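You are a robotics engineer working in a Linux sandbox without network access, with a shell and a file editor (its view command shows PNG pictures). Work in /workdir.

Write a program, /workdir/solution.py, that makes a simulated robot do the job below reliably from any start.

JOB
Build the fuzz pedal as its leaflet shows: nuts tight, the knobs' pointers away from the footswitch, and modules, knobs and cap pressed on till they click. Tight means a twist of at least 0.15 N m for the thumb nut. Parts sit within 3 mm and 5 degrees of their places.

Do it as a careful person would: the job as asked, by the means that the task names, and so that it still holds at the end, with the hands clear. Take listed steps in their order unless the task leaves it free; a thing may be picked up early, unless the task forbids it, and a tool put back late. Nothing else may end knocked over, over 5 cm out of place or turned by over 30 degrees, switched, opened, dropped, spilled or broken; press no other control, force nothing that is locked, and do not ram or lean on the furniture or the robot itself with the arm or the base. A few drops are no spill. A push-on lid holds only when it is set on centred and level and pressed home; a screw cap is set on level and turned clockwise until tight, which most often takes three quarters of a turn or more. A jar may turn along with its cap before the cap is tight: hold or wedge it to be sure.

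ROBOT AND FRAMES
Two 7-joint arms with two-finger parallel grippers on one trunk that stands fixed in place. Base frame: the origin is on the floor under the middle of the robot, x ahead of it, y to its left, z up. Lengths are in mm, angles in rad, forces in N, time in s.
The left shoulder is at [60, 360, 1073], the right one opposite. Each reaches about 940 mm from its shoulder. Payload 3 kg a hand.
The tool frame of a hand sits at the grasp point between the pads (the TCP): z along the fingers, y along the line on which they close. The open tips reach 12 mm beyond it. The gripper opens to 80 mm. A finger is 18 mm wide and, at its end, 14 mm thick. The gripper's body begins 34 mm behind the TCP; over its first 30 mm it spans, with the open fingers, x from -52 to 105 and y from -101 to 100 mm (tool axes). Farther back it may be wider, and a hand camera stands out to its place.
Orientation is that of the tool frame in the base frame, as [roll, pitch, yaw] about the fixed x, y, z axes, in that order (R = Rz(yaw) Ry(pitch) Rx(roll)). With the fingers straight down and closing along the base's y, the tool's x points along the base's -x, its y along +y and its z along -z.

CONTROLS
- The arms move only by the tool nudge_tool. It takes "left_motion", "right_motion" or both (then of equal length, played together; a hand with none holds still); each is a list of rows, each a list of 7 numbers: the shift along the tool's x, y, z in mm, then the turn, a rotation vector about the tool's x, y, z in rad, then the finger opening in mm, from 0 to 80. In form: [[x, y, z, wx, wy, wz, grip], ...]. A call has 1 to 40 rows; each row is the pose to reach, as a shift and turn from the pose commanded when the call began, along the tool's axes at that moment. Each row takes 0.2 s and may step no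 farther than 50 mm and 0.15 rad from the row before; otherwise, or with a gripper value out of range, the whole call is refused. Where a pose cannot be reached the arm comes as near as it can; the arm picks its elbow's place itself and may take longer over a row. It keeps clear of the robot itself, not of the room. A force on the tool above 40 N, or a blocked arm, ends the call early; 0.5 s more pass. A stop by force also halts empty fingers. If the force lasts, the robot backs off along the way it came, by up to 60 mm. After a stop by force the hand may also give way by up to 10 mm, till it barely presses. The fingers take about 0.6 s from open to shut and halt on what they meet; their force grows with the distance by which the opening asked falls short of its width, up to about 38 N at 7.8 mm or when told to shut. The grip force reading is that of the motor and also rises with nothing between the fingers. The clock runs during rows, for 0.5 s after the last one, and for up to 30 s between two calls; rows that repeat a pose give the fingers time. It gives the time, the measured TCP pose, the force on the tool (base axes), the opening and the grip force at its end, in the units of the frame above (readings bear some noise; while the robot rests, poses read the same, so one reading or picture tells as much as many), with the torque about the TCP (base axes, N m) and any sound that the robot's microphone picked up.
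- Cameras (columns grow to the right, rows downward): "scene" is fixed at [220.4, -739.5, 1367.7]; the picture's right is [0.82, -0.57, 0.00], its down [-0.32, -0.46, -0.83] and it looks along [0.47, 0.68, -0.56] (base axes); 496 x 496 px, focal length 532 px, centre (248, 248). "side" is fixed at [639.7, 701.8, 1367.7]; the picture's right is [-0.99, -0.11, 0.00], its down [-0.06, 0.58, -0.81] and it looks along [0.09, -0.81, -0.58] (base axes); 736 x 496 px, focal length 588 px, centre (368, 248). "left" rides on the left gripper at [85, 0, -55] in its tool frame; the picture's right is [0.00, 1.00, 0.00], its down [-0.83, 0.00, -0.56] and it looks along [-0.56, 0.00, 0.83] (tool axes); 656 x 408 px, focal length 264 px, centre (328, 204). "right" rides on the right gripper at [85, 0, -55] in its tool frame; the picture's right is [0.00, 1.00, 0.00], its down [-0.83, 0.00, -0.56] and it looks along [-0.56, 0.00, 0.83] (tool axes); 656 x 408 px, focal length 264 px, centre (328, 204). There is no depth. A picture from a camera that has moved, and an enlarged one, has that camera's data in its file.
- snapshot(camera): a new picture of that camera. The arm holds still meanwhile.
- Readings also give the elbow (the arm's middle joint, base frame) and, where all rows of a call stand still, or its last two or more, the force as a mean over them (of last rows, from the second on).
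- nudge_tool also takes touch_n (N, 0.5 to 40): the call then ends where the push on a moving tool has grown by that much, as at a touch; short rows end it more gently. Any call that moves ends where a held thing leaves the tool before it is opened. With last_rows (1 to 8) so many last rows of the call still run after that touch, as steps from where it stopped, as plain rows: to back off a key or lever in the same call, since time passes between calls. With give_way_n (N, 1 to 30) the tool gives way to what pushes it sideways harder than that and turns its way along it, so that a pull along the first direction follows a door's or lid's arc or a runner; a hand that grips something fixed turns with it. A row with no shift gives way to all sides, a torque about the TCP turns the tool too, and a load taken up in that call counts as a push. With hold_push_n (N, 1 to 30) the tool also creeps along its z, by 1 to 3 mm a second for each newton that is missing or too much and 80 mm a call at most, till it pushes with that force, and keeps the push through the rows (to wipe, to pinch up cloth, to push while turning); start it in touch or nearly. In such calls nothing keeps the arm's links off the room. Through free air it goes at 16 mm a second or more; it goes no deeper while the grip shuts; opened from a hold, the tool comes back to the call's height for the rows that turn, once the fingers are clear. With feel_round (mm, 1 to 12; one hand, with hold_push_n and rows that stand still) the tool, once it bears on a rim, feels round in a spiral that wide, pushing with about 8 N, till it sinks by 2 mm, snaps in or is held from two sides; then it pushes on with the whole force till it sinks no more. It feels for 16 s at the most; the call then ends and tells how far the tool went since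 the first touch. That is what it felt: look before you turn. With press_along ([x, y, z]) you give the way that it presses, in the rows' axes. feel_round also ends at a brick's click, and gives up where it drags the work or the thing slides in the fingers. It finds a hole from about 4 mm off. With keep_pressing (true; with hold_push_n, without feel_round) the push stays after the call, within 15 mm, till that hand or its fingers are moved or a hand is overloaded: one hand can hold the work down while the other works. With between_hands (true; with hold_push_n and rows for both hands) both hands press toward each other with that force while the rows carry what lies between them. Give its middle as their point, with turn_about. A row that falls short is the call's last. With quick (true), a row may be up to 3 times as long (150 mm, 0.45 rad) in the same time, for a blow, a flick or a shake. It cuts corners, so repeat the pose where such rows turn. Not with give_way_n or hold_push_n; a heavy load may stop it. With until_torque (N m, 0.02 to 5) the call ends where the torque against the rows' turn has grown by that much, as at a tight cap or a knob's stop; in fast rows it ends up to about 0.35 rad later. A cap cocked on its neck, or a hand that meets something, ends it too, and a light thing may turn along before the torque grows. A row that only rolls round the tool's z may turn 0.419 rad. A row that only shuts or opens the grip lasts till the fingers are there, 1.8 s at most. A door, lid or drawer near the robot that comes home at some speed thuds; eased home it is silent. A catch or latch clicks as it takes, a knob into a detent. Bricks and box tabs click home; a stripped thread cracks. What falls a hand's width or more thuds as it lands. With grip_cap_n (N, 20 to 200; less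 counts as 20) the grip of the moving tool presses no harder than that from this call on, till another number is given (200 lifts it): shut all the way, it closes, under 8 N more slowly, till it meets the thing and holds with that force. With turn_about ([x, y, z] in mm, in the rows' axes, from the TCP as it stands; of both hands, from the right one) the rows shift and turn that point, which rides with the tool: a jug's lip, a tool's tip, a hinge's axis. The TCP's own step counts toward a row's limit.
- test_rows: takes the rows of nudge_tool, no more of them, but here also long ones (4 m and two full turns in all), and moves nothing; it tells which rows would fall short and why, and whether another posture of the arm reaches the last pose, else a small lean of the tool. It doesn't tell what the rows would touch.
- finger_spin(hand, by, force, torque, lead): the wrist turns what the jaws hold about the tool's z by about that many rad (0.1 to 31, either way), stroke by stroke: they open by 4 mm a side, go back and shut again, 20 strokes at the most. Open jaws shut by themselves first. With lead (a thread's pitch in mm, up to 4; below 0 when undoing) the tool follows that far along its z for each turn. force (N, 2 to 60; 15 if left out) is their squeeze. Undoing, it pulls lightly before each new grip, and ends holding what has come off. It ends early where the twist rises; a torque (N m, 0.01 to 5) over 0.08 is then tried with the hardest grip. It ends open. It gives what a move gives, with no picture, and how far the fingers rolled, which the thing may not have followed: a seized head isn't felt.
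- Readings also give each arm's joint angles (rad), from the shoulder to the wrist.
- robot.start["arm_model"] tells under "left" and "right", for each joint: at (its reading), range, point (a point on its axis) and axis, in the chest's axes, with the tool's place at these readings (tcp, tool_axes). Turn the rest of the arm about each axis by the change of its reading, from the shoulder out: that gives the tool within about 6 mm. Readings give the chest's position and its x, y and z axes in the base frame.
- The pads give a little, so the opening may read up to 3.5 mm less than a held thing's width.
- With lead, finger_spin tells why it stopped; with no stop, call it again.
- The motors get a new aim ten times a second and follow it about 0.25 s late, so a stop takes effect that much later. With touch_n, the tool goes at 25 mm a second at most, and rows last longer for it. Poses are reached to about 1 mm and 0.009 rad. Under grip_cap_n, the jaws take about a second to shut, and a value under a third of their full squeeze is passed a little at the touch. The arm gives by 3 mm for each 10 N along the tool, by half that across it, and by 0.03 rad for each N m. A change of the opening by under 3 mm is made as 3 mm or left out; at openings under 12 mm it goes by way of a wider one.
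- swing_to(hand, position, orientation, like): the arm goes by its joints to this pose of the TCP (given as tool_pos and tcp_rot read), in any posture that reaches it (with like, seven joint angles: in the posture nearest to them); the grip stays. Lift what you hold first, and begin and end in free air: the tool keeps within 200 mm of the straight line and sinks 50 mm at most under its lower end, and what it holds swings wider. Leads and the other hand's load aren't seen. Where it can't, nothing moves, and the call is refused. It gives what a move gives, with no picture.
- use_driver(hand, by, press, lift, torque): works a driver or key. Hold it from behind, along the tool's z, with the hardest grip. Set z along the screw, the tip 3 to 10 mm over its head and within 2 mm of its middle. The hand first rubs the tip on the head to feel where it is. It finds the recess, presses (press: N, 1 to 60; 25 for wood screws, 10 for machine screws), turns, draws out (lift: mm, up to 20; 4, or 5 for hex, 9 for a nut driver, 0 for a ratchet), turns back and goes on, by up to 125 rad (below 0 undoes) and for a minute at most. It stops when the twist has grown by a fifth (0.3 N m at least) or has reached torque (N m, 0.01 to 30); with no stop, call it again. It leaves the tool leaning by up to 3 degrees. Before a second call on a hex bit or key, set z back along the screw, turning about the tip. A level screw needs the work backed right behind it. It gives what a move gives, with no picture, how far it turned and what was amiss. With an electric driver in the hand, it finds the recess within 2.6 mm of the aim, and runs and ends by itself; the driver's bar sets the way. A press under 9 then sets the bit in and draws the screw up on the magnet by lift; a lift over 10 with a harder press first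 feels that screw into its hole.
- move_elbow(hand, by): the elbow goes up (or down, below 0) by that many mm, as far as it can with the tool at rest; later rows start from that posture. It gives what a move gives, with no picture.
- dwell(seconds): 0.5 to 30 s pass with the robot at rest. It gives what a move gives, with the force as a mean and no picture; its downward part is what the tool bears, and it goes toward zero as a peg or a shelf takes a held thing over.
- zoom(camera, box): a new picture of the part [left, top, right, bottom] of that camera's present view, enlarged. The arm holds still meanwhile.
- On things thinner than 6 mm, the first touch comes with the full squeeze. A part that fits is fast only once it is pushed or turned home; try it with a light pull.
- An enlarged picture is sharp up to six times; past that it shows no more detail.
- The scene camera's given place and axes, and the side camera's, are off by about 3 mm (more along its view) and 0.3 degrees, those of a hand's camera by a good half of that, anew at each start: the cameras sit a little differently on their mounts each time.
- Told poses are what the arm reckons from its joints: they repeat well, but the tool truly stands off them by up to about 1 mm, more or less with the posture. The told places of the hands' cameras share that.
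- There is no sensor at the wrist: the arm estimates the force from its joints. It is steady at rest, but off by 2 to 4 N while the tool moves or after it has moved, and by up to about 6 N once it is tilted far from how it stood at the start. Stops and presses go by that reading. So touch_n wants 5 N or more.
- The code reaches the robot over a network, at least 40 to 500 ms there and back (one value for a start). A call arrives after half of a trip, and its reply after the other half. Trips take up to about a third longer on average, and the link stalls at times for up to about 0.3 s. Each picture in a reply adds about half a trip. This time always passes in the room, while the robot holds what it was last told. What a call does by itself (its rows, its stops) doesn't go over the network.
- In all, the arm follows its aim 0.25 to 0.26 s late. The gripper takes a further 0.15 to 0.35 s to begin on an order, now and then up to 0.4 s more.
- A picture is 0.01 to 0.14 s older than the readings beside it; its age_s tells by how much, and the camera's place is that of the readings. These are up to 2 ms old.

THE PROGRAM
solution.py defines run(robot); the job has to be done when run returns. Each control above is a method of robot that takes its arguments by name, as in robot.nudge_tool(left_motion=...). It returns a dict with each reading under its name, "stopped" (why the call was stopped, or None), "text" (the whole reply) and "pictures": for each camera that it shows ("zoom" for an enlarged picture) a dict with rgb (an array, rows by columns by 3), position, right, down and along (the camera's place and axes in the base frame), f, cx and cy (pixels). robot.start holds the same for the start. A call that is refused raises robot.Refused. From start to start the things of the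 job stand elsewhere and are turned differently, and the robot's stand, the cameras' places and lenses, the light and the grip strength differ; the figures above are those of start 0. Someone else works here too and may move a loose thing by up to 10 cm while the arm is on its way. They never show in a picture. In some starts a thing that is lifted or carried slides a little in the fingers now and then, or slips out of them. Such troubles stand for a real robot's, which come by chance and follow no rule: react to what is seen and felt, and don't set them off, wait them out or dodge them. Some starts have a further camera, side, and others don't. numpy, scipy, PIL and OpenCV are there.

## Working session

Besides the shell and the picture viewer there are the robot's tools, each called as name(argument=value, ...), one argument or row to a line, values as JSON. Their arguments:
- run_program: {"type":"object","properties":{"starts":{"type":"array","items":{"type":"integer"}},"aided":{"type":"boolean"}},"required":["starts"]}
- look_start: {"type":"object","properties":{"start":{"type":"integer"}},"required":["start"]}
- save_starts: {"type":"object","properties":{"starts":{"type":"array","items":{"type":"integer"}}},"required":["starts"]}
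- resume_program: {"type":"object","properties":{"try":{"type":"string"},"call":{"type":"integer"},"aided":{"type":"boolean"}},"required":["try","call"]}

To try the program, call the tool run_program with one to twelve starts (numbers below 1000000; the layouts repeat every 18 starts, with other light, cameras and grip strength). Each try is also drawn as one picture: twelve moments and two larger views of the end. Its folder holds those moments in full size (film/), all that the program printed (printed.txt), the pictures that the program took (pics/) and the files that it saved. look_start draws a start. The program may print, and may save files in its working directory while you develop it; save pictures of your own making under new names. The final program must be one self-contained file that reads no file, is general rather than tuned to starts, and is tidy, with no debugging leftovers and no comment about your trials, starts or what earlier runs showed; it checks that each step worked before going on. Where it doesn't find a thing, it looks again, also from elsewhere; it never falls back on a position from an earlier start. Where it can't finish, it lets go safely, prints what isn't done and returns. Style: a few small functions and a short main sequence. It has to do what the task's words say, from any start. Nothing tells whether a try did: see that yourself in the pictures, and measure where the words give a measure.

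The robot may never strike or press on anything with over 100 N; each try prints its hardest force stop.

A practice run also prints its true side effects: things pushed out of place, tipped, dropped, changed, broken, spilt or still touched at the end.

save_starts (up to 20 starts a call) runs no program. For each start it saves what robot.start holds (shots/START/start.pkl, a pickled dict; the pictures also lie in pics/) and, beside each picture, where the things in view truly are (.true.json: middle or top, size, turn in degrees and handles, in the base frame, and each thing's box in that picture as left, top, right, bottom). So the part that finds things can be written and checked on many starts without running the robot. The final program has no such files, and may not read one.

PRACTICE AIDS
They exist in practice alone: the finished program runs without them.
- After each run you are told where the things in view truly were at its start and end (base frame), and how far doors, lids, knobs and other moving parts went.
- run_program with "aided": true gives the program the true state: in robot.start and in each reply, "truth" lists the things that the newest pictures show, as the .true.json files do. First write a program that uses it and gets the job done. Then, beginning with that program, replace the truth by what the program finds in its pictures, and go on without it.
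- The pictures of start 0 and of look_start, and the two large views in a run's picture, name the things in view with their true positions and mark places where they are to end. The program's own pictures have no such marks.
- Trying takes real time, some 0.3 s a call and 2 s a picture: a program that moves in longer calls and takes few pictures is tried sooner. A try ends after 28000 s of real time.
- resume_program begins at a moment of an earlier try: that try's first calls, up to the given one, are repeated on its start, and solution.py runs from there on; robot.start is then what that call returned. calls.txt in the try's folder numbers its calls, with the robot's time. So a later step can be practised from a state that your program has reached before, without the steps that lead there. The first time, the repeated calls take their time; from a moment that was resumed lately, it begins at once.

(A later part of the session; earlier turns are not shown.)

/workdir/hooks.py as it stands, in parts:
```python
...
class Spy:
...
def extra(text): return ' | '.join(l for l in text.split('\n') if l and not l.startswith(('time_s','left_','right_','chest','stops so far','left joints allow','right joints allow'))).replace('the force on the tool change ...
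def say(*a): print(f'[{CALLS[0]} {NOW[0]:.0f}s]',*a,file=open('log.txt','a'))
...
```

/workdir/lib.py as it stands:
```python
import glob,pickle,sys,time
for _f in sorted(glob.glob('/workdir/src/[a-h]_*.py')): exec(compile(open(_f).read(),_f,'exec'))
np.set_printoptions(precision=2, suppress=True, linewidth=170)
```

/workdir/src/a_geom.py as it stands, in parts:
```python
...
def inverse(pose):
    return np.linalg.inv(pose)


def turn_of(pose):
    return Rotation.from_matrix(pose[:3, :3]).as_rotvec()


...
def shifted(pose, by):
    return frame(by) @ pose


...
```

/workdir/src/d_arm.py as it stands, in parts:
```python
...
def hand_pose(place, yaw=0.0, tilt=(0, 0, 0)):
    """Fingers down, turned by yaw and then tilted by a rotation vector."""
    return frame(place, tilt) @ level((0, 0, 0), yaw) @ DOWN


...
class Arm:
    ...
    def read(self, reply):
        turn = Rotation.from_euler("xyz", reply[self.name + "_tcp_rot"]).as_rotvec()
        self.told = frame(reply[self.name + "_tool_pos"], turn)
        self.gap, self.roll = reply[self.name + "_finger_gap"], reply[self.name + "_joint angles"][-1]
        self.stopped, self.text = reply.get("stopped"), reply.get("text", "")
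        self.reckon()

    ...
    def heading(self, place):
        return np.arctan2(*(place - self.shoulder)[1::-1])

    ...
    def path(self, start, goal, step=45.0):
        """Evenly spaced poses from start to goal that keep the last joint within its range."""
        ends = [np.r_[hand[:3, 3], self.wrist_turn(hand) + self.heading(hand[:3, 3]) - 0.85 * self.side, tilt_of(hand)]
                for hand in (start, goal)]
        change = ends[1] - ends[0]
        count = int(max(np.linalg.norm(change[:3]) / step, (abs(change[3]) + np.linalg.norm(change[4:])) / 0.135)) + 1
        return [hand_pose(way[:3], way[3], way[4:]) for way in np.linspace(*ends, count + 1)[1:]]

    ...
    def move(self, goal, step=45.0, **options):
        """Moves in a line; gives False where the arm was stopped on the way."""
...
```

View /workdir/v/a.png

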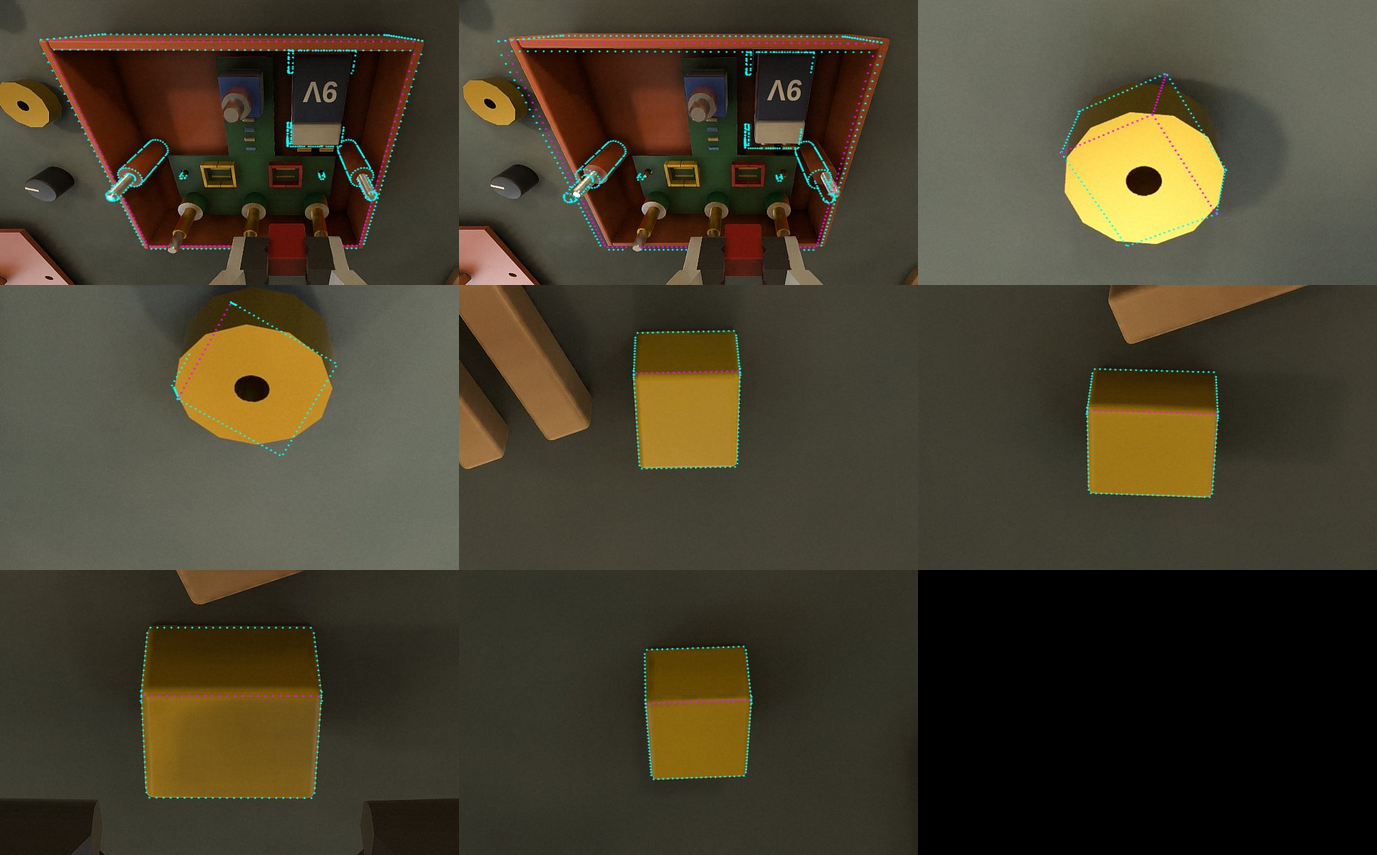

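```bash
cd /workdir && grep -h ' locate ' runs/027_*/log.txt | awk '{print $4,$6,$8}' | sort | tr '\n' ';'; echo; grep -h ' refind ' runs/027_*/log.txt | awk '{print $4,$6}' | sort | tr '\n' ';'; echo; grep -A12 SURVEY runs/027_start2/log.txt | grep -E 'yellow|case'; ls runs/027_start2/pics | sed -n '1,40p' | tr '\n' ' '; cat runs/027_start2/pics/203_zoom.json; ls cp
cat > solution.py <<'EOF'
exec(open('/workdir/lib.py').read()); exec(open('/workdir/hooks.py').read())
def run(robot):
    robot=Spy(robot); LIMIT[0]=40; arm=Arm(robot,'right'); arm.opening=0
    def q(r): say('  q',np.array(r['right_joint angles']),r['right_elbow'])
    q(robot.start); start=arm.pose
    def goal(xy,z): h=arm.heading(np.r_[xy,0]); return hand_pose((*xy,z),h+np.pi,-0.85*np.array([-np.sin(h),np.cos(h),0]))
    def test(g):
        rows=[[*map(float,(*s[:3,3],*turn_of(s),0))] for s in (inverse(arm.pose)@p for p in arm.path(arm.pose,g,100))]
        r=robot.test_rows(right_motion=rows[:40]); say('TEST',r['text'][:500])
    g=goal((670,-190),795); test(g)
    r=robot.move_elbow(hand='right',by=-80); arm.read(r); q(r); say(extra(r['text'])); test(g)
    arm.move(g); q(LAST['r'])
    for xy in ((730,-183),(600,-200),(600,-380),(800,-300)):
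        arm.move(goal(xy,790)); q(LAST['r'])
    arm.move(shifted(start,20*UP)); q(LAST['r'])
    arm.move(g); q(LAST['r'])
EOF
```

```text
battery 1.86 0.91;board 1.52 0.73;nut 2.20 0.83;red 2.41 1.00;red 2.42 1.00;red 2.42 1.00;red 2.43 1.00;red 2.44 1.00;yellow 1.20 0.40;yellow 1.39 0.34;yellow 2.19 1.00;yellow 2.19 1.00;yellow 2.42 1.00;yellow 2.43 1.00;yellow 2.43 1.00;yellow 2.43 1.00;yellow 2.43 1.00;yellow 2.44 1.00;yellow 2.44 1.00;yellow 2.44 1.00;yellow 2.44 1.00;yellow 2.44 1.00;yellow 2.44 1.00;
battery 0.68/5;battery 0.70/5;battery 0.97/5;battery 0.98/5;battery 0.98/5;board 0.74/5;board 0.76/5;board 0.77/5;board 0.77/5;board 0.89/5;board 0.89/5;board 0.90/5;case 0.67/5;case 0.71/5;case 0.76/5;case 0.76/5;case 0.76/5;case 0.77/5;case 0.78/5;case 0.78/5;case 0.78/5;case 0.79/5;case 0.88/5;red 0.95/5;red 0.97/5;red 0.98/5;red 0.99/5;red 0.99/5;red 0.99/5;red 0.99/5;red 0.99/5;red 0.99/5;red 1.00/5;
[16 16s]    case [806.96 -14.01 774.95] yaw 0.1 lean 0.1 True
[16 16s]    yellow [749.84 203.51 758.72] yaw 157.3 lean 24.2 
[171 297s]    case [692.32  -0.11 776.49] yaw -0.4 lean 0.1 True
[171 297s]    yellow [751.06 203.18 760.74] yaw 158.2 lean 109.0 
[223 394s]    case [690.05   2.04 775.81] yaw -0.4 lean 0.1 True
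[223 394s]    yellow [ 679.93 -247.94  756.12] yaw 144.8 lean 0.0 
[267 505s]    case [693.54   2.08 775.08] yaw 1.1 lean 0.1 True
[267 505s]    yellow [750.24 203.33 759.7 ] yaw 159.0 lean 108.4 
[320 600s]    case [693.     3.12 775.43] yaw 0.4 lean 0.2 True
[320 600s]    yellow [738.34 181.11 752.54] yaw 165.3 lean 90.0 
[357 670s]    case [692.15   3.07 774.89] yaw -0.4 lean 0.2 True
[357 670s]    yellow [737.83 181.73 752.65] yaw 165.7 lean 90.1 
[394 739s]    case [692.03   3.1  774.79] yaw -0.5 lean 0.3 True
[394 739s]    yellow [737.86 181.83 752.46] yaw 165.4 lean 90.0 
[431 807s]    case [691.95   2.6  775.06] yaw -0.5 lean 0.3 True
[431 807s]    yellow [737.71 180.98 752.8 ] yaw 165.6 lean 90.0 
000_left.json 000_left.png 000_right.json 000_right.png 000_scene.json 000_scene.png 000_side.json 000_side.png 004_zoom.json 004_zoom.png 005_left.json 005_left.png 006_zoom.json 006_zoom.png 007_zoom.json 007_zoom.png 008_zoom.json 008_zoom.png 009_zoom.json 009_zoom.png 013_zoom.json 013_zoom.png 014_right.json 014_right.png 015_zoom.json 015_zoom.png 016_zoom.json 016_zoom.png 017_zoom.json 017_zoom.png 018_zoom.json 018_zoom.png 024_zoom.json 024_zoom.png 027_zoom.json 027_zoom.png 046_zoom.json 046_zoom.png 049_zoom.json 049_zoom.png mountbattery_65_125.1.pkl
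mountboard_96_173.8.pkl
mountred_121_217.5.pkl
mountyellow_247_446.6.pklcat: runs/027_start2/pics/203_zoom.json: No such file or directory
```

resume_program(
  try="027_start0",
  call=27,
)

```text
start 0: the program crashed; ended at 59 s after 0 calls; force stops 0; side effects: fz yellow is still touched; picture: runs/028_start0/film.png
truly, at the start (base frame, mm): nine volt battery middle [709.0, 253.0, 757.0], turned 131.0 degrees; circuit board middle [882.0, 210.0, 774.0], turned 150.0 degrees; pedal lid middle [879.0, -303.0, 765.0], turned 85.0 degrees; red clipping module middle [639.0, 119.0, 754.0], turned -80.0 degrees; yellow clipping module middle [719.0, -164.0, 754.0], turned 115.0 degrees; thumb nut middle [609.0, -64.0, 754.0], turned -122.0 degrees; thumb nut middle [705.0, -345.0, 754.0], turned -27.0 degrees; pedal knob middle [633.0, -171.0, 756.0], turned -54.0 degrees; pedal knob middle [773.0, -227.0, 756.0], turned 81.0 degrees; pedal knob middle [737.0, -481.0, 756.0], turned -42.0 degrees; footswitch cap middle [621.0, -1.0, 754.0], turned 114.0 degrees; pedal board middle [753.0, -114.0, 748.0], turned -90.0 degrees; pedal case middle [808.0, -114.0, 776.0], turned -90.0 degrees
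truly, at the end (base frame, mm): nine volt battery middle [709.0, 253.0, 757.0], turned 131.0 degrees; circuit board middle [882.0, 210.0, 774.0], turned 150.0 degrees; pedal lid middle [879.0, -302.0, 765.0], turned 85.0 degrees; red clipping module middle [639.0, 119.0, 754.0], turned -80.0 degrees; yellow clipping module middle [718.0, -163.0, 785.0], turned 115.0 degrees; thumb nut middle [609.0, -64.0, 754.0], turned -122.0 degrees; thumb nut middle [705.0, -345.0, 754.0], turned -27.0 degrees; pedal knob middle [633.0, -171.0, 756.0], turned -54.0 degrees; pedal knob middle [773.0, -227.0, 756.0], turned 81.0 degrees; pedal knob middle [737.0, -481.0, 756.0], turned -42.0 degrees; footswitch cap middle [621.0, -1.0, 754.0], turned 114.0 degrees; pedal board middle [753.0, -114.0, 748.0], turned -90.0 degrees; pedal case middle [808.0, -114.0, 776.0], turned -90.0 degrees; pedal leaflet middle [1086.0, -34.0, 873.0], turned -96.0 degrees
Traceback (most recent call last):
  File "solution.py", line 3, in run
    robot=Spy(robot); LIMIT[0]=40; arm=Arm(robot,'right'); arm.opening=0
                                       ~~~^^^^^^^^^^^^^^^
  File "/workdir/src/d_arm.py", line 76, in __init__
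    self.focus = robot.start["pictures"][name]["f"]
                 ~~~~~~~~~~~~~~~~~~~~~~~^^^^^^
KeyError: 'right'
```

```bash
cd /workdir && cut -c1-600 runs/028_start0/log.txt
```

```text
cut: runs/028_start0/log.txt: No such file or directory
```

```bash
cd /workdir; ls; wc -l src/*.py; cat src/a_geom.py src/b_parts.py
```

```text
__pycache__
collect.py
cp
dev.py
dims.pkl
dims.py
dims2.py
fing.pkl
fing.py
fing2.py
fitdev.py
hooks.py
lib.py
mont.py
o1.txt
o2.txt
pics
runs
shots
solution.py
src
src_bak1
start0
t_cal.py
t_knob.py
t_mot.py
t_plan.py
t_survey.py
tri.py
v
  192 src/a_geom.py
  155 src/b_parts.py
  162 src/c_view.py
  215 src/d_arm.py
  106 src/e_find.py
  179 src/f_plan.py
  163 src/g_bench.py
  145 src/h_job.py
 1317 total
from collections import namedtuple
from contextlib import suppress
from copy import copy
from itertools import product

import cv2
import numpy as np
from scipy import ndimage
from scipy.spatial.transform import Rotation

UP = np.array([0.0, 0.0, 1.0])


class Trouble(Exception):
    """A step did not go as planned."""


class Stuck(Exception):
    """The job cannot be finished."""


def required(value, lack):
    if not value:
        raise Trouble(lack)
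    return value


# ---------------------------------------------------------------- poses

def unit(v):
    return v / (np.linalg.norm(v, axis=-1, keepdims=True) + 1e-12)


def frame(place=(0, 0, 0), turn=(0, 0, 0)):
    """4 x 4 pose from a position and a rotation vector."""
    pose = np.eye(4)
    pose[:3, :3] = Rotation.from_rotvec(turn).as_matrix()
    pose[:3, 3] = place
    return pose


def level(place, yaw=0.0):
    return frame(place, yaw * UP)


def apply(pose, points):
    return np.asarray(points, float) @ pose[:3, :3].T + pose[:3, 3]


def inverse(pose):
    return np.linalg.inv(pose)


def turn_of(pose):
    return Rotation.from_matrix(pose[:3, :3]).as_rotvec()


def angle_between(pose, other):
    return np.linalg.norm(turn_of(inverse(pose) @ other))


def yaw_of(pose):
    return np.arctan2(pose[1, 0] - pose[0, 1], pose[0, 0] + pose[1, 1])


def lean_of(pose):
    return np.arccos(np.clip(pose[2, 2], -1, 1))


def shifted(pose, by):
    return frame(by) @ pose


def turned(pose, turn):
    """The pose turned about its own origin by a rotation vector in base axes."""
    result = frame(turn=turn) @ pose
    result[:3, 3] = pose[:3, 3]
    return result


# ---------------------------------------------------------------- shapes

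class Solid:
    """Convex body between two rings of corners, with points sampled along its edges."""

    def __init__(self, low, high, colour, rounding=0.0, smooth=False, flat=0):
        low, high = np.array(low, float), np.array(high, float)
        self.low, self.high, self.colour, self.flat = low, high, colour, flat
        self.corners = np.vstack([low, high])
        ahead = np.roll(np.arange(len(low)), -1)
        sides = unit(np.cross(low[ahead] - low, high - low))
        self.normals = np.vstack([sides, UP, -UP])
        self.reach = (self.normals @ self.corners.T).max(axis=1)
        step = np.clip(np.ptp(self.corners, axis=0).max() / 24, 0.8, 3.0)
        self.edges = []
        for i, j in enumerate(ahead):
            if flat:
                self.sample(high[i], high[j], flat * UP, flat * UP, 0.0, True, step)
                continue
            self.sample(high[i], high[j], sides[i], UP, rounding, True, step)
            self.sample(low[i], low[j], sides[i], -UP, rounding, True, step)
            self.sample(low[j], high[j], sides[i], sides[j], rounding * (not smooth), not smooth, step)

    def sample(self, start, end, face, other, rounding, crease, step):
        length = np.linalg.norm(end - start)
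        count = max(1, round(length / step))
        inset = rounding * (face + other) / (1 + face @ other)
        for share in (np.arange(count) + 0.5) / count:
            point = start + share * (end - start) - inset
            self.edges.append([*point, *(end - start) / length, *face, *other, rounding, crease, length / count])

    def filling(self, step):
        """Points spread through the body."""
        limits = zip(self.corners.min(axis=0), self.corners.max(axis=0))
        axes = [np.linspace(low, high, int(np.ceil((high - low) / step)) + 1) for low, high in limits]
        points = np.stack(np.meshgrid(*axes), axis=-1).reshape(-1, 3)
        return np.vstack([self.corners, points[(points @ self.normals.T < self.reach + 0.01).all(axis=1)]])

    def blocks(self, points, eye):
        """Which of the points this body hides from the eye."""
        room = self.reach - 0.1 - points @ self.normals.T
        rate = (eye - points) @ self.normals.T
        share = room / np.where(np.abs(rate) < 1e-9, 1e-9, rate)
        enter = np.where(rate < 0, share, 0).max(axis=1)
        return np.maximum(enter, 0) < np.where(rate >= 0, share, 1).min(axis=1)


def box(x, y, z, colour, rounding=0.0, flat=0):
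    """Box between the limits x, y and z; flat makes it a mere marking that faces up (1) or down (-1)."""
    (x0, x1), (y0, y1) = sorted(x), sorted(y)
    ring = [(x0, y0), (x1, y0), (x1, y1), (x0, y1)]
    return Solid([(*c, z[0]) for c in ring], [(*c, z[1]) for c in ring], colour, rounding, flat=flat)


def rod(x, y, radius, z, colour, rounding=0.0, sides=24, top=None, flat=0):
    """Upright cylinder or, with another radius at its top, a cone."""
    angles = (np.arange(sides) + 0.5) * 2 * np.pi / sides
    rings = [[(x + r * np.cos(a), y + r * np.sin(a), height) for a in angles]
             for r, height in ((radius, z[0]), (top or radius, z[1]))]
    return Solid(*rings, colour, rounding, smooth=sides > 12, flat=flat)


def hole(x, y, radius, z, facing=1):
    return rod(x, y, radius, (z - 0.01, z), None, flat=facing)


class Shape:
    """A rigid thing made of solids."""

    def __init__(self, solids):
        self.solids = solids
        self.bodies = [solid for solid in solids if not solid.flat]
        self.edges = np.vstack([solid.edges for solid in solids])
        self.owner = np.concatenate([[i] * len(solid.edges) for i, solid in enumerate(solids)])
        self.rank = np.arange(len(self.edges)) * 0.618034 % 1
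        self.corners = np.vstack([solid.corners for solid in solids])
        self.middle = (self.corners.min(axis=0) + self.corners.max(axis=0)) / 2
        self.radius = np.linalg.norm(self.corners - self.middle, axis=1).max()
        self.filling = np.vstack([solid.filling(np.clip(self.radius / 12, 3, 20)) for solid in self.bodies])
        self.patches = [(solid.colour, 0.7 * corner + 0.3 * solid.corners.mean(axis=0)) for solid in solids
                        if solid.colour for corner in solid.corners[::len(solid.corners) // 8]]

    def nears(self, points, margin):
        """Whether any of the points lies within a margin of the shape."""
        return any((points @ solid.normals.T < solid.reach + margin).all(axis=1).any() for solid in self.bodies)

    def hides(self, pose, points, eye):
        back = inverse(pose)
        points, eye = apply(back, points), apply(back, eye)
        hidden = np.zeros(len(points), bool)
        near = np.linalg.norm(np.cross(unit(points - eye), self.middle - eye), axis=1) < self.radius
        for solid in self.bodies if near.any() else ():
            hidden[near] |= solid.blocks(points[near], eye)
        return hidden

    def contours(self, pose, eye, gap):
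        """Edge points seen from the eye, about gap apart, with their directions and sharpness."""
        eye = apply(inverse(pose), eye)
        point, along, face, other = (self.edges[:, i:i + 3] for i in (0, 3, 6, 9))
        rounding, crease = self.edges[:, 12:13], self.edges[:, 13] > 0
        view = unit(eye - point)
        facing = [(side * view).sum(axis=1) > 0 for side in (face, other)]
        outline = facing[0] != facing[1]
        across = unit(np.cross(along, view))
        across *= np.sign((across * (face + other)).sum(axis=1, keepdims=True))
        point = point + rounding * np.where(outline[:, None], across, unit(face + other))
        index = np.flatnonzero((outline | (facing[0] & crease)) & (self.rank * gap < self.edges[:, 14]))
        for i, solid in enumerate(self.solids):
            if not solid.flat:
                index = index[~solid.blocks(point[index], eye) | (self.owner[index] == i)]
        sharp = outline | (rounding[:, 0] == 0)
        return apply(pose, point[index]), along[index] @ pose[:3, :3].T, sharp[index]


# ---------------------------------------------------------------- the kit
# Every part has its origin in the middle of its underside, z up. In the pedal, x runs from
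# the footswitch to the knobs and y to the left.

STUDS = [(2.0, 60.5), (2.0, -60.5)]
SHAFTS = [(40.0, 42.0), (40.0, 0.0), (40.0, -42.0)]
SWITCH = (-37.0, 0.0)
SOCKETS = {"red": (16.0, 21.0), "yellow": (16.0, -21.0)}


def case_solids():
    solids = [box((-58, 58), (-70, 70), (0.5, 6), "orange"), rod(*SWITCH, 4, (6, 12), None)]
    for side in (-1, 1):
        solids += [box((-60, 60), (side * 69.3, side * 72.5), (0, 39), "orange", 0.8),
                   box((side * 56.8, side * 60), (-72.5, 72.5), (0, 39), "orange", 0.8),
                   rod(16, side * 44, 4, (6, 12), None), rod(16, side * 44, 1.5, (12, 19), None),
                   rod(48, side * 44, 4, (6, 12), None),
                   box((-29.7 + side * 24.5, -29.7 + side * 26.5), (22, 54), (6, 14), None)]
        solids += [box((x, x + 10), (38 + side * 14, 38 + side * 16), (6, 14), None) for x in (-54.2, -15.2)]
    for stud in STUDS:
        solids += [rod(*stud, 6, (6, 39), None), rod(*stud, 2.55, (39, 54.4), None),
                   rod(*stud, 2.55, (54.4, 55.9), None, top=1.55)]
    return solids


def board_solids():
    solids = [box((4.1, 53.8), (-51.8, 51.8), (0, 1.8), "green"), box((-50.8, 4.1), (-13.9, 13.9), (0, 1.8), "green"),
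              box((-46, -28), (-9, 9), (1.8, 21.3), "blue", 0.5), rod(*SWITCH, 6, (21.3, 33.6), None),
              rod(*SWITCH, 3.5, (33.6, 42), None), rod(*SWITCH, 3.5, (42, 44), None, top=2.7),
              hole(16, 44, 2.2, 1.8), hole(16, -44, 2.2, 1.8)]
    for shaft in SHAFTS:
        solids += [rod(*shaft, 8.1, (1.8, 12.8), None), rod(*shaft, 3.85, (12.8, 32.3), None),
                   rod(*shaft, 2.85, (32.3, 42), None), rod(*shaft, 2.85, (42, 44), None, top=2.25)]
    for colour, (x, y) in SOCKETS.items():
        for side in (-1, 1):
            solids += [box((x + side * 6.3, x + side * 8.4), (y - 10.45, y + 10.45), (1.8, 6.7), colour),
                       box((x - 6.3, x + 6.3), (y + side * 8.35, y + side * 10.45), (1.8, 6.7), colour)]
    return solids


def lid_solids():
    return [box((-60, 60), (-72.5, 72.5), (0, 3), "orange"), box((-3, 7), (-20, 20), (3, 21.5), None, 1.5),
            hole(*SWITCH, 7.25, 3), *(hole(*shaft, 5.2, 3) for shaft in SHAFTS),
            *(hole(*stud, 2.95, 3) for stud in STUDS)]


def mat_solids():
    rests = [((70, 126), 205), ((-4, 126), 232), ((-4, 126), 248), ((70, 126), 275), ((19, 119), -215), ((19, 119), -275)]
    return [box((-172.5, 172.5), (-367.5, 367.5), (-8, 0), "grey")] + [box(x, (y - 4, y + 4), (0, 8), None) for x, y in rests]


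SHAPES = {
    "mat": Shape(mat_solids()),
    "case": Shape(case_solids()),
    "board": Shape(board_solids()),
    "lid": Shape(lid_solids()),
    "battery": Shape([box((-24, 8), (-13.2, 13.2), (0, 17.1), "blue", 1.4),
                      box((8, 21.4), (-13.2, 13.2), (0, 17.1), "pale", 1.4)]),
    "red": Shape([box((-6.05, 6.05), (-8, 8), (0, 19), "red", 1.2)]),
    "yellow": Shape([box((-6.05, 6.05), (-8, 8), (0, 19), "yellow", 1.2)]),
    "nut": Shape([rod(0, 0, 12.55, (4, 13), "yellow", sides=12), rod(0, 0, 5, (0, 4), None), hole(0, 0, 2.8, 13)]),
    "knob": Shape([rod(0, 0, 9.4, (0, 16.5), "dark", 1.1),
                   box((0.9, 8.9), (-0.85, 0.85), (16.5, 16.6), "pale", flat=1), hole(0, 0, 3.1, 0, -1)]),
    "cap": Shape([rod(0, 0, 12.05, (0, 13.2), "pale", 1.0)]),
}
# For each part, in the leaflet's order: what it sits on, its places in the pedal, how far over
# a place it begins to engage and how far over it it first bears, and what makes it fast.
Seat = namedtuple("Seat", "owner places entry bears fixing")
SEATS = {"battery": Seat("case", [(-29.75, 38, 6)], 8, 2, None),
         "board": Seat("case", [(0, 0, 12)], 7, 0, None),
         "red": Seat("board", [(*SOCKETS["red"], 13.8)], 5, 0.4, "snap"),
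         "yellow": Seat("board", [(*SOCKETS["yellow"], 13.8)], 5, 0.4, "snap"),
         "lid": Seat("case", [(0, 0, 39)], 17, 0, None),
         "nut": Seat("case", [(*stud, 42) for stud in STUDS], 14, 5.2, "thread"),
         "knob": Seat("board", [(*shaft, 44) for shaft in SHAFTS], 12, 1.2, "snap"),
         "cap": Seat("board", [(*SWITCH, 46.2)], 10, 1.2, "snap")}
KIT = ["case", "lid", "board", "battery", "red", "yellow", "nut", "nut", "cap", "knob", "knob", "knob"]
MAIN_COLOUR = {"case": "orange", "lid": "orange", "board": "green", "battery": "blue", "red": "red",
               "yellow": "yellow", "nut": "yellow", "cap": "pale", "knob": "dark"}


def spins(count, repeats=1):
    """Turns about z, evenly spread over the share of a circle after which a part looks the same."""
    return [level((0, 0, 0), 2 * np.pi * i / count / repeats) for i in range(count)]


UPRIGHT, LYING, EDGEWAYS = frame(), frame(turn=(0, np.pi / 2, 0)), frame(turn=(np.pi / 2, 0, 0))
MODULE_RESTS = [spin @ rest for spin in spins(12, 2) for rest in (LYING, UPRIGHT, EDGEWAYS)]
RESTS = {"case": spins(90), "lid": spins(90), "board": spins(72), "battery": spins(48),
         "red": MODULE_RESTS, "yellow": MODULE_RESTS, "nut": spins(2, 12), "cap": spins(1),
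         "knob": spins(24) + [spin @ LYING @ roll for spin in spins(24) for roll in spins(3)]}
# The poses in which a part looks the same. A module does so upside down, but snaps in only one way up.
FLIP = frame((0, 0, 19), (0, np.pi, 0))
MODULE_TWINS = spins(2) + [spin @ FLIP for spin in spins(2)]
TWINS = {"red": MODULE_TWINS, "yellow": MODULE_TWINS, "nut": spins(12), "cap": spins(12)}


def resting(shape, turn, place):
    """The pose of a shape that is turned so, with its middle over the place and its lowest point on it."""
    corners = apply(turn, shape.corners)
    return shifted(turn, place - np.r_[apply(turn, shape.middle)[:2], corners[:, 2].min()])


class Part:
    def __init__(self, kind, pose):
        self.kind, self.shape, self.pose, self.mounted = kind, SHAPES[kind], pose, False
        self.twins = TWINS.get(kind, [UPRIGHT])

    def at(self, pose):
        moved = copy(self)
        moved.pose = pose
        return moved

    @property
    def ends(self):
        """One twin for each end that may be the upper one."""
        return {round(twin[2, 2]): twin for twin in self.twins}.values()

    @property
    def middle(self):
        return apply(self.pose, self.shape.middle)


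class Relief:
    """The height of whatever stands on the table, on a grid of 2 mm, with a slope for the leaflet behind the mat."""

    def __init__(self, mat, parts):
        behind = np.arange(350, 1150, 2) - mat.pose[0, 3] - 230
        self.heights = np.tile(mat.pose[2, 3] - 8 + 2 * behind.clip(0), (800, 1)).astype(np.float32)
        bodies = [apply(part.pose, solid.corners) for part in [mat, *parts] for solid in part.shape.bodies]
        for corners in sorted(bodies, key=lambda corners: corners[:, 2].max()):
            cv2.fillConvexPoly(self.heights, cv2.convexHull(self.cells(corners)), corners[:, 2].max())
        self.grown = {}

    @staticmethod
    def cells(points):
        return np.clip(np.round((points[..., :2] - (350, -800)) / 2), 0, (399, 799)).astype(np.int32)

    def under(self, points, margin=0):
        """The greatest height within the margin around each point."""
        if margin not in self.grown:
            disc = cv2.getStructuringElement(cv2.MORPH_ELLIPSE, (margin | 1, margin | 1))
            self.grown[margin] = cv2.dilate(self.heights, disc)
        cells = self.cells(points)
        return self.grown[margin][cells[..., 1], cells[..., 0]]

    def clearance(self, points, margin):
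        return (points[..., 2] - self.under(points, margin)).min(axis=-1)

    def settle(self, part):
        """The pose of a resting part, with the small error in its seen height taken out."""
        gap = self.clearance(apply(part.pose, part.shape.filling), 0)
        return shifted(part.pose, -np.clip(gap, -2.5, 2.5) * UP)
```

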